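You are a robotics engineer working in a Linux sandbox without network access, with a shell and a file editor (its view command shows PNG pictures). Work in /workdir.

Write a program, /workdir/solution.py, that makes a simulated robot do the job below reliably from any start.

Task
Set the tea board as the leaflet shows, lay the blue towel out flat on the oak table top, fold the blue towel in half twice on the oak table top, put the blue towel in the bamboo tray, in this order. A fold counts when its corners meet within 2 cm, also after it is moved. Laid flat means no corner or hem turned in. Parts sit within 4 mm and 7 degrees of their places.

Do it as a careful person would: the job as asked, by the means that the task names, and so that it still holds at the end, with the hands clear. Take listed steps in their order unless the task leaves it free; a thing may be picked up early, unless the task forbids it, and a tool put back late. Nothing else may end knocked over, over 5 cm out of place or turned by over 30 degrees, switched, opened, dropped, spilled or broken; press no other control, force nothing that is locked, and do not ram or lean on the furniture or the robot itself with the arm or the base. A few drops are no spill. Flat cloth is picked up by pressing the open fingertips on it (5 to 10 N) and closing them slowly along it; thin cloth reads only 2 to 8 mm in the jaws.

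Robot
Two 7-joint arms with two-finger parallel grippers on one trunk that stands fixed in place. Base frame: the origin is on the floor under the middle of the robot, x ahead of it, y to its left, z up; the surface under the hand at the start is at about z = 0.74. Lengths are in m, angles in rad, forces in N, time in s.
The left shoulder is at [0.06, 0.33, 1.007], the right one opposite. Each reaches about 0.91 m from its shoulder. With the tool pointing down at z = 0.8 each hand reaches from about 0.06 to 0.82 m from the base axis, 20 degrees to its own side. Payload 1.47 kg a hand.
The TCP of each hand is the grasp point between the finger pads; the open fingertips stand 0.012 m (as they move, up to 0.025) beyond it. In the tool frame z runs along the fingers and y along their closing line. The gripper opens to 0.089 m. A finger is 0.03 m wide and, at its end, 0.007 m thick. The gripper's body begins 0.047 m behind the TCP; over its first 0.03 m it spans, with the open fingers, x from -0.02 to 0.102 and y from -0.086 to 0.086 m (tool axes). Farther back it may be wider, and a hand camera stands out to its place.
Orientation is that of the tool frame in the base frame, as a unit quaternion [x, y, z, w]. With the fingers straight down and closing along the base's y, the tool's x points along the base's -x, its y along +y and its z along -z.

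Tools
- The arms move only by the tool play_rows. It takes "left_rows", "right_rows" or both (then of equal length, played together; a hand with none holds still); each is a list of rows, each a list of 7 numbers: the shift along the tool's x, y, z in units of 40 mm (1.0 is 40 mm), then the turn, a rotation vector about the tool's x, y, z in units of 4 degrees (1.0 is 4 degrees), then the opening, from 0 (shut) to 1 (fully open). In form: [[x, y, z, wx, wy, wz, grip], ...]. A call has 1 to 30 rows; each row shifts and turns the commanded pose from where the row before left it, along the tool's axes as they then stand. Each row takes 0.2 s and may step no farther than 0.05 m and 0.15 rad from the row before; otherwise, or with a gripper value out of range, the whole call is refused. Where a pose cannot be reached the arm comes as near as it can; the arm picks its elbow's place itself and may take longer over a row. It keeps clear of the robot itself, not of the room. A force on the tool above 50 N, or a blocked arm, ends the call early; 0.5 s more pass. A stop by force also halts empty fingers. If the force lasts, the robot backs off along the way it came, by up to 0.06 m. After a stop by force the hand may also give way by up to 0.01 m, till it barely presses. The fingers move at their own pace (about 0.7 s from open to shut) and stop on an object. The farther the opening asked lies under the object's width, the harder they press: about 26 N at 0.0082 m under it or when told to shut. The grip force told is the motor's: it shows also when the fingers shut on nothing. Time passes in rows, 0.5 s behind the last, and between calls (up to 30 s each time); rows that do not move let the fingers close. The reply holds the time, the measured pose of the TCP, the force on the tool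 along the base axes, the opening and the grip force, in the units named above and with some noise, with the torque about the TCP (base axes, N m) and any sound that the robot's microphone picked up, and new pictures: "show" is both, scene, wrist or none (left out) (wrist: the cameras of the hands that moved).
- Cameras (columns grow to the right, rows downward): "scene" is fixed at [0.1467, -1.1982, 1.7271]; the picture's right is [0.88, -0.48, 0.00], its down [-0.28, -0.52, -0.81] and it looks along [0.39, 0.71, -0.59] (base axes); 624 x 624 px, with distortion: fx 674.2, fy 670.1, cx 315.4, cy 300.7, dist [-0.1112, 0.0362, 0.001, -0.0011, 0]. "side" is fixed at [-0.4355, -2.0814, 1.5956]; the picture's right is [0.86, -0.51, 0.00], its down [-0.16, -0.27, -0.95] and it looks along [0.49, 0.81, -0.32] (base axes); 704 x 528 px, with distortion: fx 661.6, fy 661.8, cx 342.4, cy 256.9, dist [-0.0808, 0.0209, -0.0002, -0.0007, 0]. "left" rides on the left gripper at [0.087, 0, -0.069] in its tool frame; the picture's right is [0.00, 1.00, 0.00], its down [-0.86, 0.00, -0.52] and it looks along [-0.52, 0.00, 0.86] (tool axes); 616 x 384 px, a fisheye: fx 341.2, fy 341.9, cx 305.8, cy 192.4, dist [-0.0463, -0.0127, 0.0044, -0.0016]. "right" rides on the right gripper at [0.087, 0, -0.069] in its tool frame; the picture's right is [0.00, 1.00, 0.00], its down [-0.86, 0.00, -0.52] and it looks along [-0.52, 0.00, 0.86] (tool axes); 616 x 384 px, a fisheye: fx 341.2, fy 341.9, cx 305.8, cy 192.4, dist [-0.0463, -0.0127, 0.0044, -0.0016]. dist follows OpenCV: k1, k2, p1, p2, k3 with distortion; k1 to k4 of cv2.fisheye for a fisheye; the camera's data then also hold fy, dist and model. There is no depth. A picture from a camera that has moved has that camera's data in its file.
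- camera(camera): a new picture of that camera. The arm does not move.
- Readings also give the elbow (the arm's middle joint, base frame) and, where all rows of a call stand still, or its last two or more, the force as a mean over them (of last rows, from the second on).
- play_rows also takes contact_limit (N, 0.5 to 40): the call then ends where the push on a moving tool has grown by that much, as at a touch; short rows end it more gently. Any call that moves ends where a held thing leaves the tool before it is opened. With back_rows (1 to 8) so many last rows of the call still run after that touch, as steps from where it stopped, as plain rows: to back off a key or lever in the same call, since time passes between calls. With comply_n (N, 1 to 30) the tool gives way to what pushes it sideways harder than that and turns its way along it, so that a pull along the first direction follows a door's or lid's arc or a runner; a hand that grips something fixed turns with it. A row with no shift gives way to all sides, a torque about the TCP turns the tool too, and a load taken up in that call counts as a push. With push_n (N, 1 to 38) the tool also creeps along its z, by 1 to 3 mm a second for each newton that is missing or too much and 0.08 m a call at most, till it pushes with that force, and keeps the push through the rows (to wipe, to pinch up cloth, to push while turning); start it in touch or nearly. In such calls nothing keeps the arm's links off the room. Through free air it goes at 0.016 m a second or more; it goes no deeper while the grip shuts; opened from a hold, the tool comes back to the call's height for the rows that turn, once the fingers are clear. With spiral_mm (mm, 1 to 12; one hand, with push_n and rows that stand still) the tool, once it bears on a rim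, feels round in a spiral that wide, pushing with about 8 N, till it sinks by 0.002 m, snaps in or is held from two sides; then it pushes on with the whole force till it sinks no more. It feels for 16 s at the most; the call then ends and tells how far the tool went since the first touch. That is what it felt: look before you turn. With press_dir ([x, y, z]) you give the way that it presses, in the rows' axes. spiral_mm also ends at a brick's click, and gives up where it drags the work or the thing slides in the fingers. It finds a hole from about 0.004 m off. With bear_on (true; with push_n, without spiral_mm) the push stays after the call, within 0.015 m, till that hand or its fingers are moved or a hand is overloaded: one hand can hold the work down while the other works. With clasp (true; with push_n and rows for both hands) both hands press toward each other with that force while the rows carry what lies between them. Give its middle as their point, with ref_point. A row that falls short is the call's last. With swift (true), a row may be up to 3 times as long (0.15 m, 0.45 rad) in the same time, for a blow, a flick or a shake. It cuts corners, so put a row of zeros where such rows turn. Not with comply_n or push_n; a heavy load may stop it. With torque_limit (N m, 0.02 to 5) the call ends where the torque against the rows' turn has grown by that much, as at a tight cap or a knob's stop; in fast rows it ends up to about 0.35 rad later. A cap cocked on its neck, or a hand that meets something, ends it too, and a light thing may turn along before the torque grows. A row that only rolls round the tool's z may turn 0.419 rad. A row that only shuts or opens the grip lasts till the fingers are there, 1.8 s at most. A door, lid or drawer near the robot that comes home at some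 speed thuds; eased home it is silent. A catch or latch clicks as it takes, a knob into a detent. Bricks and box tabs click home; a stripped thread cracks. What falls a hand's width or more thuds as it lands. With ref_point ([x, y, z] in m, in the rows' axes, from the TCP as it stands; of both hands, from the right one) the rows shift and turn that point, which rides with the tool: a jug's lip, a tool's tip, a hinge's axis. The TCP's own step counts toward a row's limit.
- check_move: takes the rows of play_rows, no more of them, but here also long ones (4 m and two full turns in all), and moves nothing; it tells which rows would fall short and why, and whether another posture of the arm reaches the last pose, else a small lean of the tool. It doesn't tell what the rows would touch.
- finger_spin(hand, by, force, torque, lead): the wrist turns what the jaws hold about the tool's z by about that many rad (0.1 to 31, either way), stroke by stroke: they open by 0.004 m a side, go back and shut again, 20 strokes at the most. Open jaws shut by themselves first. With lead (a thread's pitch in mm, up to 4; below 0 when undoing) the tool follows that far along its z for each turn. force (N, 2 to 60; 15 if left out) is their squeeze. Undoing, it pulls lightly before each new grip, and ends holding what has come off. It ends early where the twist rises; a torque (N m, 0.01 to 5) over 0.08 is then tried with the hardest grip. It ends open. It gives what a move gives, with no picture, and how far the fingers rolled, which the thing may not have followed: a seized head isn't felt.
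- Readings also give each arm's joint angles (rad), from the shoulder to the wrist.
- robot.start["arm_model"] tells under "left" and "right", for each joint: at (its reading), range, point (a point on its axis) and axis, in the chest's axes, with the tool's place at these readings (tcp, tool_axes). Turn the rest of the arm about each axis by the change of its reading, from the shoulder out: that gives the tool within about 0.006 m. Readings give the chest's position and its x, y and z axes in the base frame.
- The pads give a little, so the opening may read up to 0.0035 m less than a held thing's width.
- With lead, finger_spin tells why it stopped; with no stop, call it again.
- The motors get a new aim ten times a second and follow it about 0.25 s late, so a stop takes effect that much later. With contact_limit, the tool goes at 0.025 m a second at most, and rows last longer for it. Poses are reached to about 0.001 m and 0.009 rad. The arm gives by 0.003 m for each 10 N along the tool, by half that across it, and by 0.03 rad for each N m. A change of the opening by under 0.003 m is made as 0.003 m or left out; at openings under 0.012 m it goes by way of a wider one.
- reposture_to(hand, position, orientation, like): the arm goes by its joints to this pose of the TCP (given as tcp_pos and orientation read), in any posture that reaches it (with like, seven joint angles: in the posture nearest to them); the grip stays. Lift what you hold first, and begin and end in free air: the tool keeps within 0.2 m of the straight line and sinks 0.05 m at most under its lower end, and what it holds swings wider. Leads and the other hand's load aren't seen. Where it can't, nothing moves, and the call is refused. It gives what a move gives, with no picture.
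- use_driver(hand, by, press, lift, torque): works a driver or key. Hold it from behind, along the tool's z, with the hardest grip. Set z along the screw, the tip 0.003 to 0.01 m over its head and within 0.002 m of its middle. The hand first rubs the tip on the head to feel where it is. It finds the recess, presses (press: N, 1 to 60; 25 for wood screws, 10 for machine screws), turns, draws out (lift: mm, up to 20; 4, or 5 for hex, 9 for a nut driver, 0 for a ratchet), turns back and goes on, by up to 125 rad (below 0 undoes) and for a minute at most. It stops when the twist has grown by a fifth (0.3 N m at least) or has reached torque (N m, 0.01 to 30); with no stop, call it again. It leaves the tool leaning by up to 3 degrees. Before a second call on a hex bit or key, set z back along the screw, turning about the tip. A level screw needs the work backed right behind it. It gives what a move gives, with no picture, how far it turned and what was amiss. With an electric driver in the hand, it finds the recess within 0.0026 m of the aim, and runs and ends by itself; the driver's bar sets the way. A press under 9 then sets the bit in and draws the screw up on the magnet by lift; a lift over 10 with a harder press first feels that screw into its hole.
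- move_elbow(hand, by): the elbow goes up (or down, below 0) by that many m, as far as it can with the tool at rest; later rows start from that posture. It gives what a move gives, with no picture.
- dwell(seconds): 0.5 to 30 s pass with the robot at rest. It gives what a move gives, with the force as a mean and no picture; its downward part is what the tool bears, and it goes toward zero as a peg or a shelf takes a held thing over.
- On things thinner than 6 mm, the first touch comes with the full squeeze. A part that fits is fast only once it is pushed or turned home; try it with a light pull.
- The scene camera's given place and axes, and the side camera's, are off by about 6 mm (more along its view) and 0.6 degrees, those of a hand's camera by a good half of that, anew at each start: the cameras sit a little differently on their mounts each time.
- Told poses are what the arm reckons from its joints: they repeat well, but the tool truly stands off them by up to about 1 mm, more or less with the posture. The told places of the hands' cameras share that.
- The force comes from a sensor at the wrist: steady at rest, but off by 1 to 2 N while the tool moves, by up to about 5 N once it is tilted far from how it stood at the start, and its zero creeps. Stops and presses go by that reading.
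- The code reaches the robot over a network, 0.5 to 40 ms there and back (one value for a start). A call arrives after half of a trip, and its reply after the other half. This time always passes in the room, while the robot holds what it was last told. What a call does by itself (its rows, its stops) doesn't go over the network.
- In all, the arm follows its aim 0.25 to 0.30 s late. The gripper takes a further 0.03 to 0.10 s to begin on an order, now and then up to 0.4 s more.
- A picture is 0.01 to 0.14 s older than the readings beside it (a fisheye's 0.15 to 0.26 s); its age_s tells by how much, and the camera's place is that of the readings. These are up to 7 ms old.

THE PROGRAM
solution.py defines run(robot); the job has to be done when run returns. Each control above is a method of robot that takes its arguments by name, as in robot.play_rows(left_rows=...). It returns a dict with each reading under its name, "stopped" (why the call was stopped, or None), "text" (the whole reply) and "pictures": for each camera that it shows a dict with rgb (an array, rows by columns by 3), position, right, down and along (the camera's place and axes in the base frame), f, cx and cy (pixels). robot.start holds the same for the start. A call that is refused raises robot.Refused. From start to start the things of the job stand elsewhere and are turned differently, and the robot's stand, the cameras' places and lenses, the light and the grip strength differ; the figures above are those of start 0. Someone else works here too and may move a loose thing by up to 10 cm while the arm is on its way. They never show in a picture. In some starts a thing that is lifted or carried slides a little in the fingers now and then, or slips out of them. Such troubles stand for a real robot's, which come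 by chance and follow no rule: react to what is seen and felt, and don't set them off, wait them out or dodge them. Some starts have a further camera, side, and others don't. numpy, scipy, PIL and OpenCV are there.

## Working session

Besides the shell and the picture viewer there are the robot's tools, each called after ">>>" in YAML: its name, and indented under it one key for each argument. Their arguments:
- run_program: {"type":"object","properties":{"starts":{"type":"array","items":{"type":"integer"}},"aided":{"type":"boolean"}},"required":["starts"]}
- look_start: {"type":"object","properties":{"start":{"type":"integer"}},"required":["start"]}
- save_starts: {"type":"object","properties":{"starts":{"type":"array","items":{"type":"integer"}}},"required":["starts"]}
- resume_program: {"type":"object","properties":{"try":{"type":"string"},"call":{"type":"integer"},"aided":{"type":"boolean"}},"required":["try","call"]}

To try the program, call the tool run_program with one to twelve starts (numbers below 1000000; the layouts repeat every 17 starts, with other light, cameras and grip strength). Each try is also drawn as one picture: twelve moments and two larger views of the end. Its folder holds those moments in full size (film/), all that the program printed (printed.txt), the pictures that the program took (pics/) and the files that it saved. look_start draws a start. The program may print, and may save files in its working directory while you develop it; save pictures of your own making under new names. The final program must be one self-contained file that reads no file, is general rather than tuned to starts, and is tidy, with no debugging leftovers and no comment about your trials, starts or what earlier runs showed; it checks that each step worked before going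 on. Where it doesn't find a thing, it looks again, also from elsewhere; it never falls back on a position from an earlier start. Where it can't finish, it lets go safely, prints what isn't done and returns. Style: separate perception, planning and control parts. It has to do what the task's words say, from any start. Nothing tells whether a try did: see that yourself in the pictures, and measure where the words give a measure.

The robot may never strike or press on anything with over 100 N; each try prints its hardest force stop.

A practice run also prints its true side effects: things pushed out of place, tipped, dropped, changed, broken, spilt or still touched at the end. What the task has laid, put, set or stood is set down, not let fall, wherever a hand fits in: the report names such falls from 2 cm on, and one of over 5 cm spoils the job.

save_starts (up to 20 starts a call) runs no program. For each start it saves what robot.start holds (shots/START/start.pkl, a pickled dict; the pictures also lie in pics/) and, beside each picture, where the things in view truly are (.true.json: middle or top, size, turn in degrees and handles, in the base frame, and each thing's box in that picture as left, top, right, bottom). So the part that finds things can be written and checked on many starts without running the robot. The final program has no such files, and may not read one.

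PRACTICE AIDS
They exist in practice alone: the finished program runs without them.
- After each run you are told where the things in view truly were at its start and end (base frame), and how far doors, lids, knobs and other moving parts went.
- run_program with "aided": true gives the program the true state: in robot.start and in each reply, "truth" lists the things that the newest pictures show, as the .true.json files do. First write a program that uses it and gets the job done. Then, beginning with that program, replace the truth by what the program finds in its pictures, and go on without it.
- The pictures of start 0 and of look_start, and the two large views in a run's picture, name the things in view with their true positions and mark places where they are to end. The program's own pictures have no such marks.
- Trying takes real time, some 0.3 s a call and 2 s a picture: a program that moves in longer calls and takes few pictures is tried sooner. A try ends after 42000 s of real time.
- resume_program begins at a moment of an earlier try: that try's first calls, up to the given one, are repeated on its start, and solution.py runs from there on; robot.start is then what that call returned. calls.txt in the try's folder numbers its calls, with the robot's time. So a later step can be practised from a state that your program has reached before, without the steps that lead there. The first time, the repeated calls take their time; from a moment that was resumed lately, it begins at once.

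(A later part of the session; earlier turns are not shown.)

>>> run_program:
  starts: [1836,1855,1874,1893,1912,1931,1950,1969,1988,1990,2009,2028]
  aided: true

```text
start 1836: the program ran to its end; ended at 874 s after 421 calls; force stops 0; side effects: none; picture: runs/039_start1836/film.png
truly, at the start (base frame, m): tea board middle [0.66, -0.408, 0.748], turned -89.0 degrees; clay teapot middle [0.502, -0.495, 0.772], turned 179.0 degrees; tea infuser middle [0.402, -0.421, 0.759], turned -100.0 degrees; teapot lid middle [0.495, -0.362, 0.756], turned -91.0 degrees; tea cup middle [0.496, -0.182, 0.76], turned 107.0 degrees; tea cup middle [0.407, -0.296, 0.76], turned 3.0 degrees; tea cup middle [0.609, -0.19, 0.76], turned 135.0 degrees; tea cup middle [0.499, -0.281, 0.76], turned -60.0 degrees; blue towel middle [0.584, -0.027, 0.759], its own corners [[0.627, 0.016, 0.748], [0.609, -0.097, 0.741], [0.575, -0.032, 0.787], [0.605, 0.104, 0.741]], 29% lying open; oak table top top [0.665, -0.09, 0.74], turned -90.0 degrees; cloth tray top [0.48, 0.26, 0.745], turned -90.0 degrees; bamboo tray middle [0.48, 0.26, 0.751], turned -90.0 degrees; tea set leaflet middle [0.87, -0.343, 0.873], turned -87.0 degrees
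truly, at the end (base frame, m): tea board middle [0.66, -0.408, 0.748], turned -89.0 degrees; clay teapot middle [0.66, -0.34, 0.784], turned -90.0 degrees; tea infuser middle [0.661, -0.339, 0.799], turned -97.0 degrees; teapot lid middle [0.661, -0.34, 0.827], turned -92.0 degrees; tea cup middle [0.625, -0.431, 0.772], turned 106.0 degrees; tea cup middle [0.624, -0.497, 0.772], turned 4.0 degrees; tea cup middle [0.697, -0.43, 0.772], turned 135.0 degrees; tea cup middle [0.698, -0.495, 0.772], turned -62.0 degrees; blue towel middle [0.48, 0.246, 0.75], its own corners [[0.404, 0.19, 0.762], [0.418, 0.173, 0.747], [0.415, 0.17, 0.749], [0.425, 0.175, 0.767]], 27% lying open; oak table top top [0.665, -0.09, 0.74], turned -90.0 degrees; cloth tray top [0.48, 0.26, 0.745], turned -90.0 degrees; bamboo tray middle [0.48, 0.26, 0.751], turned -90.0 degrees

start 1855: the program ran to its end; ended at 947 s after 482 calls; force stops 0; side effects: none; picture: runs/039_start1855/film.png
truly, at the start (base frame, m): tea board middle [0.482, -0.299, 0.748], turned -89.0 degrees; clay teapot middle [0.297, -0.469, 0.772], turned -54.0 degrees; tea infuser middle [0.273, -0.253, 0.759], turned -122.0 degrees; teapot lid middle [0.305, -0.344, 0.756], turned -88.0 degrees; tea cup middle [0.198, -0.107, 0.76], turned -62.0 degrees; tea cup middle [0.443, -0.119, 0.76], turned 63.0 degrees; tea cup middle [0.278, -0.062, 0.76], turned 103.0 degrees; tea cup middle [0.342, -0.154, 0.76], turned -90.0 degrees; blue towel middle [0.38, 0.051, 0.759], its own corners [[0.415, 0.106, 0.749], [0.419, -0.016, 0.741], [0.364, -0.002, 0.757], [0.368, 0.187, 0.741]], 29% lying open; oak table top top [0.515, -0.04, 0.74], turned -90.0 degrees; cloth tray top [0.33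, 0.31, 0.745], turned -90.0 degrees; bamboo tray middle [0.33, 0.31, 0.751], turned -90.0 degrees; tea set leaflet middle [0.707, -0.315, 0.873], turned -94.0 degrees
truly, at the end (base frame, m): tea board middle [0.482, -0.299, 0.748], turned -89.0 degrees; clay teapot middle [0.48, -0.23, 0.784], turned -89.0 degrees; tea infuser middle [0.481, -0.23, 0.799], turned -127.0 degrees; teapot lid middle [0.481, -0.231, 0.827], turned -88.0 degrees; tea cup middle [0.447, -0.322, 0.772], turned -93.0 degrees; tea cup middle [0.52, -0.386, 0.772], turned 63.0 degrees; tea cup middle [0.447, -0.388, 0.772], turned 103.0 degrees; tea cup middle [0.519, -0.32, 0.772], turned -96.0 degrees; blue towel middle [0.551, 0.041, 0.747], its own corners [[0.519, 0.157, 0.741], [0.451, -0.01, 0.741], [0.576, -0.148, 0.741], [0.47, 0.116, 0.741]], 47% lying open; oak table top top [0.515, -0.04, 0.74], turned -90.0 degrees; cloth tray top [0.33, 0.31, 0.745], turned -90.0 degrees; tea set leaflet middle [0.707, -0.315, 0.873], turned -94.0 degrees; bamboo tray middle [0.33, 0.31, 0.751], turned -90.0 degrees

start 1874: the program ran to its end; ended at 756 s after 373 calls; force stops 0; side effects: none; picture: runs/039_start1874/film.png
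truly, at the start (base frame, m): tea board middle [0.55, -0.218, 0.748], turned -85.0 degrees; clay teapot middle [0.38, -0.404, 0.772], turned -16.0 degrees; tea infuser middle [0.306, -0.269, 0.759], turned -91.0 degrees; teapot lid middle [0.391, -0.273, 0.756], turned -101.0 degrees; tea cup middle [0.282, -0.054, 0.76], turned -82.0 degrees; tea cup middle [0.386, -0.04, 0.76], turned 117.0 degrees; tea cup middle [0.307, -0.181, 0.76], turned -143.0 degrees; tea cup middle [0.391, -0.184, 0.76], turned -125.0 degrees; blue towel middle [0.441, 0.11, 0.759], its own corners [[0.48, 0.161, 0.741], [0.463, 0.041, 0.741], [0.437, 0.127, 0.787], [0.421, 0.226, 0.741]], 26% lying open; oak table top top [0.565, 0.01, 0.74], turned -90.0 degrees; cloth tray top [0.38, 0.36, 0.745], turned -90.0 degrees; bamboo tray middle [0.38, 0.36, 0.751], turned -90.0 degrees; tea set leaflet middle [0.775, -0.229, 0.873], turned -88.0 degrees
truly, at the end (base frame, m): tea board middle [0.55, -0.218, 0.748], turned -85.0 degrees; clay teapot middle [0.544, -0.15, 0.784], turned -83.0 degrees; tea infuser middle [0.544, -0.15, 0.799], turned -93.0 degrees; teapot lid middle [0.544, -0.15, 0.827], turned -100.0 degrees; tea cup middle [0.516, -0.244, 0.772], turned -92.0 degrees; tea cup middle [0.589, -0.236, 0.772], turned 117.0 degrees; tea cup middle [0.522, -0.31, 0.772], turned -143.0 degrees; tea cup middle [0.594, -0.303, 0.772], turned -125.0 degrees; blue towel middle [0.559, 0.105, 0.743], its own corners [[0.693, -0.043, 0.759], [0.414, -0.033, 0.741], [0.422, 0.254, 0.742], [0.667, 0.219, 0.742]], 96% lying open; oak table top top [0.565, 0.01, 0.74], turned -90.0 degrees; cloth tray top [0.38, 0.36, 0.745], turned -90.0 degrees; bamboo tray middle [0.38, 0.36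, 0.751], turned -90.0 degrees; tea set leaflet middle [0.791, -0.239, 0.873], turned -92.0 degrees

start 1893: the program ran to its end; ended at 815 s after 423 calls; force stops 0; side effects: none; picture: runs/039_start1893/film.png
truly, at the start (base frame, m): tea board middle [0.535, -0.269, 0.748], turned 91.0 degrees; clay teapot middle [0.315, -0.418, 0.772], turned -168.0 degrees; tea infuser middle [0.376, -0.283, 0.759], turned 47.0 degrees; teapot lid middle [0.391, -0.182, 0.756], turned -98.0 degrees; tea cup middle [0.277, -0.049, 0.76], turned -72.0 degrees; tea cup middle [0.38, -0.037, 0.76], turned -3.0 degrees; tea cup middle [0.302, -0.176, 0.76], turned 57.0 degrees; tea cup middle [0.517, -0.053, 0.76], turned 80.0 degrees; blue towel middle [0.374, 0.089, 0.758], its own corners [[0.405, 0.137, 0.741], [0.406, 0.011, 0.741], [0.419, 0.077, 0.781], [0.359, 0.21, 0.741]], 24% lying open; oak table top top [0.565, 0.01, 0.74], turned -90.0 degrees; cloth tray top [0.38, 0.36, 0.745], turned -90.0 degrees; bamboo tray middle [0.38, 0.36, 0.751], turned -90.0 degrees; tea set leaflet middle [0.766, -0.218, 0.873], turned -88.0 degrees
truly, at the end (base frame, m): tea board middle [0.535, -0.269, 0.748], turned 91.0 degrees; clay teapot middle [0.536, -0.337, 0.784], turned 92.0 degrees; tea infuser middle [0.536, -0.337, 0.799], turned 49.0 degrees; teapot lid middle [0.536, -0.338, 0.827], turned -98.0 degrees; tea cup middle [0.496, -0.182, 0.772], turned -72.0 degrees; tea cup middle [0.569, -0.18, 0.772], turned -3.0 degrees; tea cup middle [0.499, -0.248, 0.772], turned 57.0 degrees; tea cup middle [0.57, -0.247, 0.772], turned 80.0 degrees; blue towel middle [0.375, 0.368, 0.751], its own corners [[0.304, 0.289, 0.75], [0.305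, 0.304, 0.749], [0.31, 0.303, 0.746], [0.325, 0.314, 0.765]], 26% lying open; oak table top top [0.565, 0.01, 0.74], turned -90.0 degrees; cloth tray top [0.38, 0.36, 0.745], turned -90.0 degrees; bamboo tray middle [0.38, 0.36, 0.751], turned -90.0 degrees

start 1912: the program ran to its end; ended at 878 s after 429 calls; force stops 0; side effects: none; picture: runs/039_start1912/film.png
truly, at the start (base frame, m): tea board middle [0.548, -0.4, 0.748], turned 90.0 degrees; clay teapot middle [0.337, -0.476, 0.772], turned -87.0 degrees; tea infuser middle [0.294, -0.276, 0.759], turned -92.0 degrees; teapot lid middle [0.437, -0.595, 0.756], turned 72.0 degrees; tea cup middle [0.452, -0.138, 0.76], turned -83.0 degrees; tea cup middle [0.377, -0.126, 0.76], turned -66.0 degrees; tea cup middle [0.299, -0.184, 0.76], turned 99.0 degrees; tea cup middle [0.402, -0.312, 0.76], turned 42.0 degrees; blue towel middle [0.433, 0.002, 0.76], its own corners [[0.466, 0.054, 0.746], [0.467, -0.063, 0.741], [0.454, -0.002, 0.799], [0.426, 0.123, 0.742]], 24% lying open; oak table top top [0.565, -0.09, 0.74], turned -90.0 degrees; cloth tray top [0.38, 0.26, 0.745], turned -90.0 degrees; bamboo tray middle [0.38, 0.26, 0.751], turned -90.0 degrees; tea set leaflet middle [0.748, -0.289, 0.873], turned -91.0 degrees
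truly, at the end (base frame, m): tea board middle [0.548, -0.4, 0.748], turned 90.0 degrees; clay teapot middle [0.548, -0.469, 0.784], turned 91.0 degrees; tea infuser middle [0.548, -0.469, 0.799], turned -96.0 degrees; teapot lid middle [0.548, -0.469, 0.827], turned 72.0 degrees; tea cup middle [0.584, -0.311, 0.772], turned -83.0 degrees; tea cup middle [0.513, -0.377, 0.772], turned -66.0 degrees; tea cup middle [0.512, -0.311, 0.772], turned 99.0 degrees; tea cup middle [0.584, -0.378, 0.772], turned 43.0 degrees; blue towel middle [0.476, -0.062, 0.753], its own corners [[0.434, -0.206, 0.742], [0.377, -0.024, 0.741], [0.4, -0.009, 0.758], [0.552, -0.067, 0.741]], 44% lying open; oak table top top [0.565, -0.09, 0.74], turned -90.0 degrees; cloth tray top [0.38, 0.26, 0.745], turned -90.0 degrees; bamboo tray middle [0.38, 0.26, 0.751], turned -90.0 degrees; tea set leaflet middle [0.748, -0.289, 0.873], turned -91.0 degrees

start 1931: the program ran to its end; ended at 1003 s after 511 calls; force stops 0; side effects: none; picture: runs/039_start1931/film.png
truly, at the start (base frame, m): tea board middle [0.555, -0.304, 0.748], turned -86.0 degrees; clay teapot middle [0.37, -0.434, 0.772], turned 88.0 degrees; tea infuser middle [0.328, -0.306, 0.759], turned -113.0 degrees; teapot lid middle [0.319, 0.04, 0.756], turned 77.0 degrees; tea cup middle [0.302, -0.123, 0.76], turned -64.0 degrees; tea cup middle [0.528, -0.071, 0.76], turned 135.0 degrees; tea cup middle [0.282, -0.202, 0.76], turned -83.0 degrees; tea cup middle [0.388, -0.216, 0.76], turned -105.0 degrees; blue towel middle [0.456, 0.087, 0.758], its own corners [[0.495, 0.136, 0.748], [0.493, 0.02, 0.741], [0.335, 0.015, 0.751], [0.443, 0.21, 0.741]], 34% lying open; oak table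 top top [0.565, 0.01, 0.74], turned -90.0 degrees; cloth tray top [0.38, 0.36, 0.745], turned -90.0 degrees; bamboo tray middle [0.38, 0.36, 0.751], turned -90.0 degrees; tea set leaflet middle [0.765, -0.234, 0.873], turned -92.0 degrees
truly, at the end (base frame, m): tea board middle [0.555, -0.304, 0.748], turned -86.0 degrees; clay teapot middle [0.551, -0.236, 0.784], turned -86.0 degrees; tea infuser middle [0.551, -0.236, 0.799], turned -114.0 degrees; teapot lid middle [0.551, -0.237, 0.827], turned 76.0 degrees; tea cup middle [0.52, -0.329, 0.772], turned -63.0 degrees; tea cup middle [0.593, -0.325, 0.772], turned 135.0 degrees; tea cup middle [0.524, -0.394, 0.772], turned -84.0 degrees; tea cup middle [0.596, -0.389, 0.772], turned -102.0 degrees; blue towel middle [0.359, -0.124, 0.751], its own corners [[0.352, -0.11, 0.741], [0.418, 0.062, 0.749], [0.349, -0.164, 0.741], [0.307, -0.303, 0.744]], 52% lying open; oak table top top [0.565, 0.01, 0.74], turned -90.0 degrees; cloth tray top [0.38, 0.36, 0.745], turned -90.0 degrees; bamboo tray middle [0.38, 0.36, 0.751], turned -90.0 degrees; tea set leaflet middle [0.765, -0.234, 0.873], turned -92.0 degrees

start 1950: the program ran to its end; ended at 939 s after 461 calls; force stops 0; side effects: none; picture: runs/039_start1950/film.png
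truly, at the start (base frame, m): tea board middle [0.546, -0.232, 0.748], turned -85.0 degrees; clay teapot middle [0.367, -0.371, 0.772], turned -85.0 degrees; tea infuser middle [0.277, -0.264, 0.759], turned -61.0 degrees; teapot lid middle [0.413, -0.258, 0.756], turned -92.0 degrees; tea cup middle [0.42, -0.047, 0.76], turned -101.0 degrees; tea cup middle [0.341, -0.461, 0.76], turned 178.0 degrees; tea cup middle [0.302, -0.091, 0.76], turned -178.0 degrees; tea cup middle [0.392, -0.158, 0.76], turned -36.0 degrees; blue towel middle [0.477, 0.09, 0.759], its own corners [[0.501, 0.146, 0.742], [0.5, 0.023, 0.741], [0.484, 0.109, 0.789], [0.485, 0.216, 0.741]], 27% lying open; oak table top top [0.565, 0.01, 0.74], turned -90.0 degrees; cloth tray top [0.38, 0.36, 0.745], turned -90.0 degrees; bamboo tray middle [0.38, 0.36, 0.751], turned -90.0 degrees; tea set leaflet middle [0.764, -0.211, 0.873], turned -94.0 degrees
truly, at the end (base frame, m): tea board middle [0.546, -0.232, 0.748], turned -85.0 degrees; clay teapot middle [0.54, -0.164, 0.784], turned -84.0 degrees; tea infuser middle [0.54, -0.165, 0.799], turned -65.0 degrees; teapot lid middle [0.541, -0.165, 0.827], turned -92.0 degrees; tea cup middle [0.583, -0.25, 0.772], turned -101.0 degrees; tea cup middle [0.516, -0.323, 0.772], turned 179.0 degrees; tea cup middle [0.513, -0.256, 0.772], turned 160.0 degrees; tea cup middle [0.59, -0.317, 0.772], turned -36.0 degrees; blue towel middle [0.375, 0.353, 0.751], its own corners [[0.306, 0.28, 0.76], [0.323, 0.285, 0.763], [0.311, 0.298, 0.754], [0.311, 0.275, 0.746]], 27% lying open; oak table top top [0.565, 0.01, 0.74], turned -90.0 degrees; cloth tray top [0.38, 0.36, 0.745], turned -90.0 degrees; bamboo tray middle [0.38, 0.36, 0.751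], turned -90.0 degrees

start 1969: the program ran to its end; ended at 1008 s after 512 calls; force stops 0; side effects: none; picture: runs/039_start1969/film.png
truly, at the start (base frame, m): tea board middle [0.543, -0.286, 0.748], turned -97.0 degrees; clay teapot middle [0.347, -0.382, 0.772], turned -90.0 degrees; tea infuser middle [0.476, -0.091, 0.759], turned 125.0 degrees; teapot lid middle [0.388, -0.274, 0.756], turned -62.0 degrees; tea cup middle [0.343, -0.135, 0.76], turned 107.0 degrees; tea cup middle [0.357, -0.026, 0.76], turned 153.0 degrees; tea cup middle [0.3, -0.286, 0.76], turned -10.0 degrees; tea cup middle [0.381, -0.467, 0.76], turned 6.0 degrees; blue towel middle [0.49, 0.079, 0.757], its own corners [[0.514, 0.137, 0.749], [0.532, 0.014, 0.741], [0.373, 0.009, 0.741], [0.468, 0.205, 0.741]], 31% lying open; oak table top top [0.565, 0.01, 0.74], turned -90.0 degrees; cloth tray top [0.38, 0.36, 0.745], turned -90.0 degrees; bamboo tray middle [0.38, 0.36, 0.751], turned -90.0 degrees; tea set leaflet middle [0.762, -0.204, 0.873], turned -88.0 degrees
truly, at the end (base frame, m): tea board middle [0.543, -0.286, 0.748], turned -97.0 degrees; clay teapot middle [0.551, -0.218, 0.784], turned -96.0 degrees; tea infuser middle [0.552, -0.218, 0.799], turned 125.0 degrees; teapot lid middle [0.552, -0.218, 0.827], turned -61.0 degrees; tea cup middle [0.504, -0.304, 0.772], turned 107.0 degrees; tea cup middle [0.496, -0.37, 0.772], turned 153.0 degrees; tea cup middle [0.568, -0.377, 0.772], turned -11.0 degrees; tea cup middle [0.577, -0.313, 0.772], turned 7.0 degrees; blue towel middle [0.546, 0.03, 0.744], its own corners [[0.663, -0.083, 0.743], [0.382, -0.06, 0.741], [0.429, 0.198, 0.748], [0.717, 0.132, 0.741]], 82%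 lying open; oak table top top [0.565, 0.01, 0.74], turned -90.0 degrees; cloth tray top [0.38, 0.36, 0.745], turned -90.0 degrees; tea set leaflet middle [0.762, -0.204, 0.873], turned -88.0 degrees; bamboo tray middle [0.38, 0.36, 0.751], turned -90.0 degrees

start 1988: the program ran to its end; ended at 819 s after 403 calls; force stops 0; side effects: none; picture: runs/039_start1988/film.png
truly, at the start (base frame, m): tea board middle [0.601, -0.299, 0.748], turned -91.0 degrees; clay teapot middle [0.429, -0.442, 0.772], turned -179.0 degrees; tea infuser middle [0.359, -0.297, 0.759], turned -109.0 degrees; teapot lid middle [0.455, -0.211, 0.756], turned 17.0 degrees; tea cup middle [0.366, -0.148, 0.76], turned -59.0 degrees; tea cup middle [0.488, -0.098, 0.76], turned -105.0 degrees; tea cup middle [0.454, -0.314, 0.76], turned -105.0 degrees; tea cup middle [0.351, 0.048, 0.76], turned -32.0 degrees; blue towel middle [0.533, 0.026, 0.759], its own corners [[0.552, 0.078, 0.741], [0.563, -0.041, 0.741], [0.552, -0.003, 0.798], [0.514, 0.154, 0.741]], 24% lying open; oak table top top [0.615, -0.04, 0.74], turned -90.0 degrees; cloth tray top [0.43, 0.31, 0.745], turned -90.0 degrees; bamboo tray middle [0.43, 0.31, 0.751], turned -90.0 degrees
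truly, at the end (base frame, m): tea board middle [0.601, -0.299, 0.748], turned -91.0 degrees; clay teapot middle [0.602, -0.231, 0.784], turned -92.0 degrees; tea infuser middle [0.603, -0.232, 0.799], turned -112.0 degrees; teapot lid middle [0.604, -0.232, 0.827], turned 17.0 degrees; tea cup middle [0.564, -0.321, 0.772], turned -59.0 degrees; tea cup middle [0.636, -0.388, 0.772], turned -105.0 degrees; tea cup middle [0.636, -0.322, 0.772], turned -103.0 degrees; tea cup middle [0.563, -0.386, 0.772], turned -32.0 degrees; blue towel middle [0.44, 0.017, 0.742], its own corners [[0.292, 0.159, 0.743], [0.586, 0.156, 0.741], [0.587, -0.126, 0.741], [0.302, -0.124, 0.741]], 95% lying open; oak table top top [0.615, -0.04, 0.74], turned -90.0 degrees; cloth tray top [0.43, 0.31, 0.745], turned -90.0 degrees; bamboo tray middle [0.43, 0.31, 0.751], turned -90.0 degrees

start 1990: the program ran to its end; ended at 218 s after 118 calls; force stops 0; side effects: none; picture: runs/039_start1990/film.png
truly, at the start (base frame, m): tea board middle [0.586, -0.259, 0.748], turned -88.0 degrees; clay teapot middle [0.46, -0.466, 0.772], turned 97.0 degrees; tea infuser middle [0.346, -0.331, 0.759], turned -95.0 degrees; teapot lid middle [0.444, -0.339, 0.756], turned -156.0 degrees; tea cup middle [0.362, -0.011, 0.76], turned 138.0 degrees; tea cup middle [0.393, -0.112, 0.76], turned -116.0 degrees; tea cup middle [0.362, -0.211, 0.76], turned 48.0 degrees; tea cup middle [0.447, -0.191, 0.76], turned -73.0 degrees; blue towel middle [0.537, 0.049, 0.759], its own corners [[0.562, 0.103, 0.744], [0.569, -0.014, 0.741], [0.537, 0.038, 0.794], [0.508, 0.179, 0.741]], 26% lying open; oak table top top [0.615, -0.04, 0.74], turned -90.0 degrees; cloth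 tray top [0.43, 0.31, 0.745], turned -90.0 degrees; tea set leaflet middle [0.819, -0.229, 0.873], turned -91.0 degrees; bamboo tray middle [0.43, 0.31, 0.751], turned -90.0 degrees
truly, at the end (base frame, m): tea board middle [0.586, -0.259, 0.748], turned -88.0 degrees; clay teapot middle [0.585, -0.191, 0.784], turned -88.0 degrees; tea infuser middle [0.585, -0.19, 0.799], turned -94.0 degrees; teapot lid middle [0.585, -0.19, 0.827], turned -156.0 degrees; tea cup middle [0.362, -0.011, 0.76], turned 138.0 degrees; tea cup middle [0.393, -0.112, 0.76], turned -116.0 degrees; tea cup middle [0.487, -0.259, 0.765], turned 40.0 degrees; tea cup middle [0.623, -0.346, 0.772], turned -74.0 degrees; blue towel middle [0.537, 0.049, 0.759], its own corners [[0.562, 0.103, 0.744], [0.569, -0.014, 0.741], [0.537, 0.038, 0.794], [0.508, 0.179, 0.741]], 26% lying open; oak table top top [0.615, -0.04, 0.74], turned -90.0 degrees; cloth tray top [0.43, 0.31, 0.745], turned -90.0 degrees; bamboo tray middle [0.43, 0.31, 0.751], turned -90.0 degrees

start 2009: the program ran to its end; ended at 965 s after 483 calls; force stops 0; side effects: none; picture: runs/039_start2009/film.png
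truly, at the start (base frame, m): tea board middle [0.496, -0.085, 0.748], turned -96.0 degrees; clay teapot middle [0.285, -0.304, 0.772], turned 166.0 degrees; tea infuser middle [0.239, -0.102, 0.759], turned -87.0 degrees; teapot lid middle [0.353, -0.17, 0.756], turned -90.0 degrees; tea cup middle [0.267, 0.137, 0.76], turned 170.0 degrees; tea cup middle [0.346, 0.078, 0.76], turned -9.0 degrees; tea cup middle [0.355, -0.008, 0.76], turned -114.0 degrees; tea cup middle [0.318, -0.087, 0.76], turned 75.0 degrees; blue towel middle [0.343, 0.173, 0.758], its own corners [[0.382, 0.219, 0.743], [0.368, 0.099, 0.741], [0.351, 0.193, 0.782], [0.334, 0.307, 0.741]], 24% lying open; oak table top top [0.515, 0.11, 0.74], turned -90.0 degrees; cloth tray top [0.33, 0.46, 0.745], turned -90.0 degrees; bamboo tray middle [0.33, 0.46, 0.751], turned -90.0 degrees; tea set leaflet middle [0.703, -0.134, 0.873], turned -90.0 degrees
truly, at the end (base frame, m): tea board middle [0.496, -0.085, 0.748], turned -96.0 degrees; clay teapot middle [0.503, -0.017, 0.784], turned -97.0 degrees; tea infuser middle [0.504, -0.017, 0.799], turned -84.0 degrees; teapot lid middle [0.504, -0.017, 0.827], turned -90.0 degrees; tea cup middle [0.452, -0.168, 0.772], turned 90.0 degrees; tea cup middle [0.457, -0.103, 0.772], turned 82.0 degrees; tea cup middle [0.529, -0.11, 0.772], turned -113.0 degrees; tea cup middle [0.523, -0.175, 0.772], turned 74.0 degrees; blue towel middle [0.379, 0.167, 0.752], its own corners [[0.517, 0.259, 0.749], [0.371, 0.212, 0.744], [0.288, 0.025, 0.745], [0.443, 0.249, 0.748]], 40% lying open; oak table top top [0.515, 0.11, 0.74], turned -90.0 degrees; cloth tray top [0.33, 0.46, 0.745], turned -90.0 degrees; bamboo tray middle [0.33, 0.46, 0.751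], turned -90.0 degrees

start 2028: the program ran to its end; ended at 998 s after 490 calls; force stops 0; side effects: none; picture: runs/039_start2028/film.png
truly, at the start (base frame, m): tea board middle [0.508, -0.208, 0.748], turned -89.0 degrees; clay teapot middle [0.331, -0.415, 0.772], turned -112.0 degrees; tea infuser middle [0.248, -0.252, 0.759], turned -52.0 degrees; teapot lid middle [0.305, -0.147, 0.756], turned 81.0 degrees; tea cup middle [0.213, -0.045, 0.76], turned 28.0 degrees; tea cup middle [0.328, -0.036, 0.76], turned -83.0 degrees; tea cup middle [0.35, -0.261, 0.76], turned -89.0 degrees; tea cup middle [0.427, -0.02, 0.76], turned -134.0 degrees; blue towel middle [0.429, 0.145, 0.757], its own corners [[0.466, 0.195, 0.745], [0.459, 0.072, 0.741], [0.281, 0.133, 0.741], [0.445, 0.275, 0.741]], 34% lying open; oak table top top [0.515, 0.06, 0.74], turned -90.0 degrees; cloth tray top [0.33, 0.41, 0.745], turned -90.0 degrees; tea set leaflet middle [0.714, -0.14, 0.873], turned -89.0 degrees; bamboo tray middle [0.33, 0.41, 0.751], turned -90.0 degrees
truly, at the end (base frame, m): tea board middle [0.508, -0.208, 0.748], turned -89.0 degrees; clay teapot middle [0.506, -0.14, 0.784], turned -88.0 degrees; tea infuser middle [0.507, -0.14, 0.799], turned -63.0 degrees; teapot lid middle [0.508, -0.14, 0.827], turned 82.0 degrees; tea cup middle [0.473, -0.232, 0.772], turned -2.0 degrees; tea cup middle [0.473, -0.297, 0.772], turned -84.0 degrees; tea cup middle [0.545, -0.296, 0.772], turned -88.0 degrees; tea cup middle [0.545, -0.23, 0.772], turned -134.0 degrees; blue towel middle [0.375, 0.105, 0.742], its own corners [[0.511, -0.051, 0.745], [0.231, -0.03, 0.751], [0.242, 0.256, 0.749], [0.504, 0.223, 0.743]], 94%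 lying open; oak table top top [0.515, 0.06, 0.74], turned -90.0 degrees; cloth tray top [0.33, 0.41, 0.745], turned -90.0 degrees; bamboo tray middle [0.33, 0.41, 0.751], turned -90.0 degrees
```

```bash
cd /workdir; cat runs/039_start1990/log.txt | cut -c1-220; grep -E "RESULT" runs/039_*/log.txt | cut -c1-260
```

```text
   last look teapot [-0.5  0.3  0. ] 0.94
   board 2.0 0.64
   lower: ended [0.2 0.2 2.4]
   board 1.1 0.73
   seated: teapot [ 1.2 -0.4  0. ] 0.96
   last look infuser [-0.8 -0.6  0. ] 0.82
   board 1.6 0.75
   lower: ended [-0.5 -0.   0.9]
   board 0.7 0.73
   seated: infuser [-0.7  1.4  0. ] 0.78
   last look lid [-0.   0.3  0. ] 0.62
   board 0.6 0.78
   lower: ended [ 0.2 -0.1  0.1]
   board 0.5 0.77
   seated: lid [-1.2  0.1  0. ] 0.48
   last look cup [-0.3  0.1  0. ] 0.85
   board 1.7 0.53
   lower: ended [ 0.   0.3 -0.1]
   board 0.9 0.57
   seated: cup [-0.9  0.1  0. ] 0.96
   last look cup [-0.2 -0.5  0. ] 0.96
   board 2.6 0.97
   board 2.6 0.97
   board 1.5 0.97
   board 2.1 0.97
   board 1.8 0.97
   board 2.1 0.98
   board 1.3 0.96
   board 2.4 0.98
   board 2.0 0.97
   board 2.2 0.97
   board 1.9 0.97
   board 2.2 0.97

FAILED Unfinished('the cup is not in its place')
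real 686.5384514331818
runs/039_start1836/log.txt:RESULT pot 1.3 z0.752 t0 yaw0 | ser 2.3 z0.780 t0 | lid 2.2 z0.811 t0 | cup 1.0 z0.752 t0 | cup 1.3 z0.752 t0 | cup 0.3 z0.752 t0 | cup 1.4 z0.752 t0 real 658.6658825874329
runs/039_start1855/log.txt:RESULT pot 1.0 z0.752 t0 yaw0 | ser 0.5 z0.780 t0 | lid 0.5 z0.811 t0 | cup 1.0 z0.752 t0 | cup 1.4 z0.752 t0 | cup 0.6 z0.752 t0 | cup 0.9 z0.752 t0 real 566.9045283794403
runs/039_start1874/log.txt:RESULT pot 0.2 z0.752 t0 yaw2 | ser 0.2 z0.780 t0 | lid 0.2 z0.811 t0 | cup 0.5 z0.752 t0 | cup 1.5 z0.752 t0 | cup 0.5 z0.752 t0 | cup 0.5 z0.752 t0 real 595.0468215942383
runs/039_start1893/log.txt:RESULT pot 0.5 z0.752 t0 yaw0 | ser 0.5 z0.780 t0 | lid 0.5 z0.811 t0 | cup 1.7 z0.752 t0 | cup 1.0 z0.752 t0 | cup 1.2 z0.752 t0 | cup 1.5 z0.752 t0 real 641.4009108543396
runs/039_start1912/log.txt:RESULT pot 0.5 z0.752 t0 yaw0 | ser 0.5 z0.780 t0 | lid 0.5 z0.811 t0 | cup 0.4 z0.752 t0 | cup 1.5 z0.752 t0 | cup 0.4 z0.752 t0 | cup 0.6 z0.752 t0 real 622.573982000351
runs/039_start1931/log.txt:RESULT pot 0.8 z0.752 t0 yaw0 | ser 0.8 z0.780 t0 | lid 1.5 z0.811 t0 | cup 0.3 z0.752 t0 | cup 1.1 z0.752 t0 | cup 1.6 z0.752 t0 | cup 2.0 z0.752 t0 real 582.3619239330292
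runs/039_start1950/log.txt:RESULT pot 0.2 z0.752 t0 yaw0 | ser 1.2 z0.780 t0 | lid 1.6 z0.811 t0 | cup 1.7 z0.752 t0 | cup 1.7 z0.752 t0 | cup 2.1 z0.752 t0 | cup 0.5 z0.752 t0 real 558.3813381195068
runs/039_start1969/log.txt:RESULT pot 0.3 z0.752 t0 yaw0 | ser 0.7 z0.780 t0 | lid 0.7 z0.811 t0 | cup 0.2 z0.752 t0 | cup 0.1 z0.752 t0 | cup 1.8 z0.752 t0 | cup 0.7 z0.752 t0 real 592.8012957572937
runs/039_start1988/log.txt:RESULT pot 0.5 z0.752 t0 yaw0 | ser 1.7 z0.780 t0 | lid 2.3 z0.811 t0 | cup 0.3 z0.752 t0 | cup 0.6 z0.752 t0 | cup 1.0 z0.752 t0 | cup 1.4 z0.752 t0 real 593.433512210846
runs/039_start2009/log.txt:RESULT pot 0.2 z0.752 t0 yaw0 | ser 0.8 z0.780 t0 | lid 0.8 z0.811 t0 | cup 2.3 z0.752 t0 | cup 0.7 z0.752 t0 | cup 1.5 z0.752 t0 | cup 2.3 z0.752 t0 real 739.9408102035522
runs/039_start2028/log.txt:RESULT pot 0.9 z0.752 t0 yaw0 | ser 0.5 z0.780 t0 | lid 1.3 z0.811 t0 | cup 1.3 z0.752 t0 | cup 0.6 z0.752 t0 | cup 1.0 z0.752 t0 | cup 0.3 z0.752 t0 real 589.976432800293
```

```bash
cd /workdir && python3 dev/folds.py 039 | cut -c1-230; python3 dev/sum.py 039 | cut -c1-250
```

```text
== 1836 flat z [1 1 1 1]
   FOLD1 T 26.3 c183 mis 10.4 [153 305 145 294] [8 2 6 4] rag 8 (414 -94 13) (437 -102 3) (437 175 33) (459 179 40) T46  T7.7/7.7
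   FOLD2 F 33.1 c198 mis 13.2 [161 151 151 152] [10 17  5  5] rag 15 (408 -94 5) (439 -105 1) (414 -105 2) (438 -105 4) T29  T way85 far261 over23 lean0.60 T2.8
== 1836 flat z [18  1  1  1]
   FOLD1 T 5.8 c362 mis 10.2 [145 305 150 301] [2 1 1 6] rag 6 (426 182 19) (423 -105 5) (419 -108 5) (430 179 22) T32  T2.4/2.4
   FOLD2 T 22.7 c379 mis 3.2 [150 149 145 148] [6 8 1 4] rag 6 (419 -116 21) (423 -106 1) (419 -109 2) (424 -114 17) T21  T way89 far267 over23 lean0.40 T2.8
   STOWED T 26.6 c405 mis 10.1 [156 158 140 140] [ 5 15  2  1] rag 10 (404 190 22) (418 173 7) (415 170 9) (425 175 27) T27  T11.2
== 1855 flat z [1 1 1 2]
   FOLD1 T 9.2 c305 mis 10.4 [146 300 150 305] [2 0 2 7] rag 5 (276 230 27) (276 -57 5) (272 -60 6) (282 230 34) T43  T2.5/2.5
   FOLD2 T 10.2 c323 mis 4.5 [149 148 147 149] [ 3 11  1  5] rag 9 (270 -61 9) (275 -57 1) (272 -60 2) (271 -63 7) T23  T way90 far268 over22 lean0.70 T2.5
   STOWED F 25.6 c361 mis 25.5 [156 160 122 142] [ 8 19  4  4] rag 15 (250 253 13) (271 239 9) (260 251 6) (253 251 11) T39  F3.6 T6.5
== 1893 flat z [ 1 14  1  5]
   FOLD1 T 6.3 c230 mis 8.1 [303 146 303 151] [2 3 0 1] rag 3 (327 277 36) (327 -4 1) (325 -10 1) (325 275 36) T37  T2.5/2.5
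   FOLD2 F 260.8 c244 mis 130.7 [147 278 149 275] [3 1 1 4] rag 3 (330 249 31) (327 -4 1) (325 -10 1) (327 246 32) T33  T way89 far270 over20 lean0.70 F1.9
== 1893 flat z [4 9 1 3]
   FOLD1 T 36.7 c372 mis 9.6 [146 305 150 302] [3 1 4 5] rag 6 (327 279 34) (326 -6 10) (330 -8 1) (352 256 20) T44  T3.1/2.5
   FOLD2 T 33.6 c388 mis 5.5 [153 145 144 149] [5 4 8 4] rag 8 (324 -22 4) (324 -6 6) (330 -8 1) (345 -2 21) T26  T way90 far266 over23 lean0.70 T2.8
   STOWED T 35.9 c412 mis 5.6 [153 149 143 146] [4 6 3 1] rag 8 (304 289 10) (305 304 9) (310 303 6) (325 314 25) T30  T12.1
== 1912 flat z [1 2 1 1]
   FOLD1 F 269.1 c185 mis inf None (407 -70 1) (440 -48 6) (350 130 1) (633 76 1) T44  T3.5/8.4 !hang
== 1912 flat z [1 1 1 1]
   FOLD1 T 12.2 c306 mis 11.8 [142 307 152 302] [10  2  1  2] rag 6 (319 181 31) (316 172 31) (324 -110 7) (316 -103 1) T36  T7.9/2.4
   FOLD2 F 272.1 c319 mis 144.0 [144 291 150 286] [ 9  2  4 10] rag 7 (319 160 40) (318 154 29) (324 -110 7) (316 -103 1) T42  T way89 far270 over22 lean0.70 F2.0
== 1931 flat z [1 2 1 1]
   FOLD1 T 3.3 c257 mis 6.9 [300 144 302 151] [4 2 2 2] rag 4 (328 275 28) (328 -6 2) (327 -9 3) (327 276 29) T35  T2.4/2.4
   FOLD2 T 14.5 c273 mis 3.2 [151 145 146 147] [3 5 2 2] rag 4 (327 -11 12) (326 -6 1) (326 -10 2) (331 -14 12) T17  T way90 far269 over19 lean0.70 T2.8
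   STOWED T 24.2 c298 mis 6.5 [151 147 141 147] [9 4 1 2] rag 8 (300 301 18) (309 283 6) (308 281 7) (303 297 19) T25  T12.3
== 1931 flat z [ 1 10  8 15]
   FOLD1 F 16.7 c409 mis 12.9 [147 308 150 290] [6 1 0 4] rag 5 (331 -12 3) (328 263 33) (327 257 40) (328 -2 16) T40  T2.4/2.4
== 1931 flat z [ 1 12  3  8]
   FOLD1 F 7.3 c497 mis 18.3 [146 282 150 277] [4 1 2 2] rag 4 (331 -6 2) (328 259 34) (330 257 34) (330 -10 8) T35  T2.4/2.4
== 1950 flat z [ 5  4  1 10]
   FOLD1 T 12.4 c209 mis 9.6 [147 305 150 303] [2 1 1 5] rag 4 (331 -11 1) (322 -8 9) (333 277 34) (330 274 26) T43  T2.4/2.4
   FOLD2 T 14.4 c225 mis 9.6 [150 141 145 157] [5 2 2 5] rag 3 (331 -13 1) (326 -12 3) (326 -22 11) (328 -12 15) T24  T way89 far268 over22 lean0.70 T2.7
   STOWED T 23.7 c249 mis 8.1 [156 152 140 144] [8 5 1 1] rag 5 (318 272 6) (313 272 8) (311 268 17) (309 288 21) T32  T10.9
== 1950 flat z [ 2  1  1 18]
   FOLD1 T 18.4 c394 mis 10.1 [148 305 145 297] [3 3 2 2] rag 9 (326 -5 18) (335 269 40) (331 270 41) (331 -10 1) T41  T2.4/2.4
   FOLD2 T 21.3 c410 mis 2.4 [145 147 147 146] [6 3 4 3] rag 4 (325 -5 14) (342 -14 19) (334 -10 15) (331 -11 1) T34  T way89 far267 over20 lean0.70 T2.4
   STOWED T 24.4 c435 mis 7.2 [155 147 151 143] [5 4 5 3] rag 4 (306 280 20) (323 285 23) (311 298 14) (311 275 6) T40  T11.9
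== 1969 flat z [3 2 1 1]
   FOLD1 T 7.2 c198 mis 9.9 [147 305 149 295] [3 1 1 2] rag 5 (328 275 27) (330 -6 1) (324 -10 1) (331 275 29) T39  T2.4/2.4
   FOLD2 F 279.2 c213 mis 135.3 [147 282 148 283] [2 1 1 6] rag 8 (330 262 34) (330 -6 1) (324 -10 1) (342 266 39) T39  T way89 far267 over19 lean0.70 F1.5
== 1969 flat z [3 1 1 1]
   FOLD1 T 5.9 c396 mis 8.1 [149 303 146 299] [2 1 1 4] rag 6 (331 274 29) (327 -9 5) (322 -12 6) (336 274 30) T39  T2.4/2.4
   FOLD2 T 13.6 c412 mis 4.7 [143 143 148 146] [2 4 2 2] rag 4 (330 -12 11) (329 -16 1) (325 -18 2) (334 -20 12) T27  T way88 far269 over18 lean0.70 T2.4
   STOWED F 38.5 c437 mis 12.8 [160 151 157 141] [6 6 3 1] rag 4 (307 300 13) (317 264 18) (313 263 22) (323 279 22) T30  T11.1
== 1988 flat z [3 2 2 6]
   FOLD1 T 35.7 c211 mis 8.1 [145 302 156 300] [6 3 3 4] rag 5 (376 228 27) (373 -59 2) (379 -48 1) (410 234 18) T40  T2.3/2.3
   FOLD2 F 32.4 c229 mis 17.4 [155 144 146 165] [ 5 10  1 10] rag 7 (372 -61 4) (373 -59 2) (379 -48 2) (403 -64 13) T32  T way88 far268 over20 lean0.70 T2.6
== 1988 flat z [15  1  6  1]
   FOLD1 F 33.6 c349 mis 13.4 [305 137 303 161] [12  1  1  1] rag 10 (359 222 24) (376 -61 11) (374 -50 11) (389 237 23) T28  T2.3/5.9
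== 2009 flat z [28 11 14 16]
   FOLD1 T 35.7 c310 mis 8.8 [146 304 149 300] [4 1 0 1] rag 4 (295 378 30) (295 93 9) (325 91 1) (329 372 21) T36  T6.8/2.4
   FOLD2 T 35.0 c329 mis 6.5 [146 143 146 154] [3 8 1 6] rag 9 (296 74 7) (294 92 6) (326 91 1) (316 86 25) T25  F way89 far270 over19 lean0.70 T way89 far269 over18 lean0.70 T2.7
   STOWED T 31.1 c357 mis 7.8 [155 143 144 140] [6 9 1 2] rag 9 (270 370 19) (264 380 14) (294 379 6) (285 390 31) T33  T11.2
== 2028 flat z [15  2 14  1]
   FOLD1 T 31.8 c223 mis 11.1 [145 306 152 295] [5 1 1 2] rag 4 (330 322 22) (300 47 10) (304 42 19) (299 328 26) T35  T2.3/2.3
   FOLD2 F 31.1 c240 mis 19.2 [147 128 146 165] [13  1  2  4] rag 8 (314 25 20) (298 47 5) (301 41 14) (306 20 17) T33  T way89 far267 over17 lean0.70 T3.6
== 1836 [126 a.29] 2 [144 a.68] 2 [162 a.97 F g6 r4] 2 [183 a.52] 
   <FOLD1 True 26.3> [198 a.27] 
   <FOLD2 False 33.1> 1 [225 a.50] 2 [243 a.65] 2 [263 a.60] 2 [282 a.90 g14 r10] 2 [300 a.97 O g2 r6] h [307 a1.00 O g13 r11] s [314 a.94 O g5 r6] h [321 a.90 g3 r10] 2 [341 a.99 F g4 r5] 2 [362 a.52] 
   <FOLD1 True 5.8> [379 a.26] 
   <FOLD2 True 22.7> 1 [405 a.25] 
   <STOWED True 26.6>
== 1855 [117 a.28] 2 [135 a.77] 2 [154 a.87 g4 r10] 2 [174 a.97 O g5 r13] h [182 a1.00 g6 r5] 2 [201 a.99 O g9 r7] h [210 a1.00 O g9 r8] s [219 a1.01 O g12 r9] s [226 a.99 O g8 r8] h [236 a.97 O g7 r6] h [248 a.97 O g7 r6] 2 [266 a.97 g4 r18] 2 [284 
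   <FOLD1 True 9.2> [323 a.26] 
   <FOLD2 True 10.2> [347 a.25] 1x 1 [361 a.24] 
   <STOWED False 25.6> 1 [416 a.31] 2 HANGFAIL [429 a.25] 2 [450 a.32] 1 [466 a.30] 2
== 1874 [122 a.26] 2 [140 a.31] 2 [158 a.34] 1 [176 a.39] 2 [194 a.45] 2 [212 a.48] 2 [232 a.51] 1 [249 a.41] 2 [269 a.44] 2 [290 a.53] 2 [308 a.78] 2 [327 a.94 g26 r18] 2 [347 a.95 g21 r18] h [354 a.96 g33 r22] h [361 a.96 g29 r21] s [368 a.97 g28 r
== 1893 [130 a.24] 2 [150 a.52] 2 [168 a.75] 2 [186 a.98 O g15 r15] h [195 a1.00 O g8 r9] s [202 a.99 O g12 r10] s [209 a1.01 F g2 r5] 2 [230 a.53] 
   <FOLD1 True 6.3> [244 a.48] 
   <FOLD2 False 260.8> moved [248 a.48] 1x 1 [265 a.35] 2 HANGFAIL [279 a.29] 2 [307 a.41] moved [312 a.52] 2x 2 [332 a.57] 2 [350 a1.00 F g6 r5] 2 [372 a.53] 
   <FOLD1 True 36.7> [388 a.25] 
   <FOLD2 True 33.6> 1 [412 a.25] 
   <STOWED True 35.9>
== 1912 [126 a.23] 2 [146 a.67] 2 [166 a.98 F g5 r4] 2 HANGFAIL [185 a.49] 
   <FOLD1 False 269.1> 1 [203 a.52] 2 [224 a.69] 2 [243 a.93 O g17 r12] h [250 a.94 O g15 r11] h [257 a.94 O g17 r12] h [266 a.91 g8 r11] 2 [284 a.99 F g7 r7] 2 [306 a.52] 
   <FOLD1 True 12.2> [319 a.50] 
   <FOLD2 False 272.1> 1 HANGFAIL [329 a.50] 2 HANGFAIL [344 a.28] 2 [363 a.30] 1 [380 a.39] 2 [405 a.66] 2 HANGFAIL [418 a.65] 2 HANGFAIL
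== 1931 [123 a.33] 2 [141 a.98 O g13 r9] h [148 a1.00 O g12 r10] s [155 a1.00 O g9 r9] 2 [173 a.96 O g7 r7] h [180 a.97 O g16 r12] h [187 a.97 O g10 r6] h [194 a.96 O g9 r6] h [201 a.98 O g11 r7] s [208 a.99 O g5 r9] 2 [228 a.99 O g8 r5] s [235 a1.00
   <FOLD1 True 3.3> [273 a.25] 
   <FOLD2 True 14.5> 1 [298 a.25] 
   <STOWED True 24.2> 1 [339 a.34] [341 a.34] 2 [359 a.49] 2 [377 a.98 O g5 r10] h [388 a.98 F g4 r3] 2 [409 a.52] 
   <FOLD1 False 16.7> 1 [426 a.55] 2 [450 a.87 g18 r17] 2 [469 a.98 O g8 r6] h [476 a1.00 F g7 r5] 2 [497 a.48] 
   <FOLD1 False 7.3> 1
== 1950 [116 a.26] 2 [136 a.71] 2 [154 a.96 O g12 r12] h [161 a.98 O g9 r8] s [168 a.98 g6 r12] 2 [187 a.99 F g2 r6] 2 [209 a.53] 
   <FOLD1 True 12.4> [225 a.26] 
   <FOLD2 True 14.4> 1 [249 a.25] 
   <STOWED True 23.7> 1 [279 a.65] [281 a.65] 2 [301 a.86 g12 r8] 2 [320 a.97 O g13 r11] 2 [340 a.96 O g20 r16] h [347 a.97 O g18 r13] 2 [365 a1.00 O g12 r10] s [372 a1.00 F g6 r7] 2 [394 a.52] 
   <FOLD1 True 18.4> [410 a.25] 
   <FOLD2 True 21.3> 1 [435 a.26] 
   <STOWED True 24.4>
== 1969 [128 a.30] 2 [147 a.89 g9 r8] 2 [167 a.98 O g8 r7] h [176 a.99 F g7 r5] 2 [198 a.52] 
   <FOLD1 True 7.2> [213 a.49] 
   <FOLD2 False 279.2> 1 [230 a.41] 2 [249 a.38] 2 [269 a.83] 2 [287 a.99 O g16 r14] h [294 a1.00 O g14 r10] s [301 a.96 O g11 r10] h [308 a.96 O g11 r11] h [315 a.96 O g11 r11] h [322 a.95 O g5 r11] 2 [342 a.98 O g6 r8] 2 [360 a.97 O g3 r6] h [367 a
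   <FOLD1 True 5.9> [412 a.25] 
   <FOLD2 True 13.6> 1 [437 a.27] 
   <STOWED False 38.5> 1 [477 a.45] 2 [496 a.46] 2
== 1988 [118 a.22] 2 [136 a.55] 2 HANGFAIL [150 a.33] 2 [169 a.67] 2 [190 a.99 F g7 r6] 2 [211 a.53] 
   <FOLD1 True 35.7> [229 a.27] 
   <FOLD2 False 32.4> 1 [256 a.38] 2 [274 a.47] 2 [292 a.67] 2 [310 a.76] 2 [328 a.99 F g4 r4] 2 [349 a.53] 
   <FOLD1 False 33.6> 1 [365 a.41] 2 [384 a.59] 2
== 1990 
== 2009 [149 a.24] 2 [167 a.56] 2 [186 a.98 O g9 r11] 2 [204 a.97 O g6 r7] h [211 a.97 O g7 r8] h [218 a.98 O g7 r11] 2 [237 a.91 g6 r11] 2 [255 a.96 O g7 r8] h [262 a.98 O g10 r14] 2 [282 a.99 O g11 r14] s [289 a1.00 F g7 r7] 2 [310 a.52] 
   <FOLD1 True 35.7> [316 a.52] [329 a.25] 
   <FOLD2 True 35.0> 1 [357 a.25] 
   <STOWED True 31.1> 1 [415 a.37] [418 a.36] 2 [436 a.48] 2 HANGFAIL [449 a.36] 2 [468 a.52] 1
== 2028 [119 a.33] 2 [137 a.86 g35 r27] 2 [156 a.97 O g21 r15] h [163 a.97 O g18 r13] s [170 a.98 O g20 r15] 2 [188 a.98 O g14 r11] h [195 a1.00 O g14 r11] s [202 a1.00 F g5 r5] 2 [223 a.52] 
   <FOLD1 True 31.8> [240 a.25] 
   <FOLD2 False 31.1> 1 [270 a.49] 2 [288 a.59] 2 [308 a.95 g24 r18] h [315 a.96 g26 r18] s [324 a.88 g36 r22] 2 [342 a.95 O g24 r16] h [351 a.93 O g25 r17] h [358 a.95 g25 r18] h [365 a.96 O g25 r16] s [373 a.94 g25 r21] h [380 a.97 g21 r23] 2 [398 
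```

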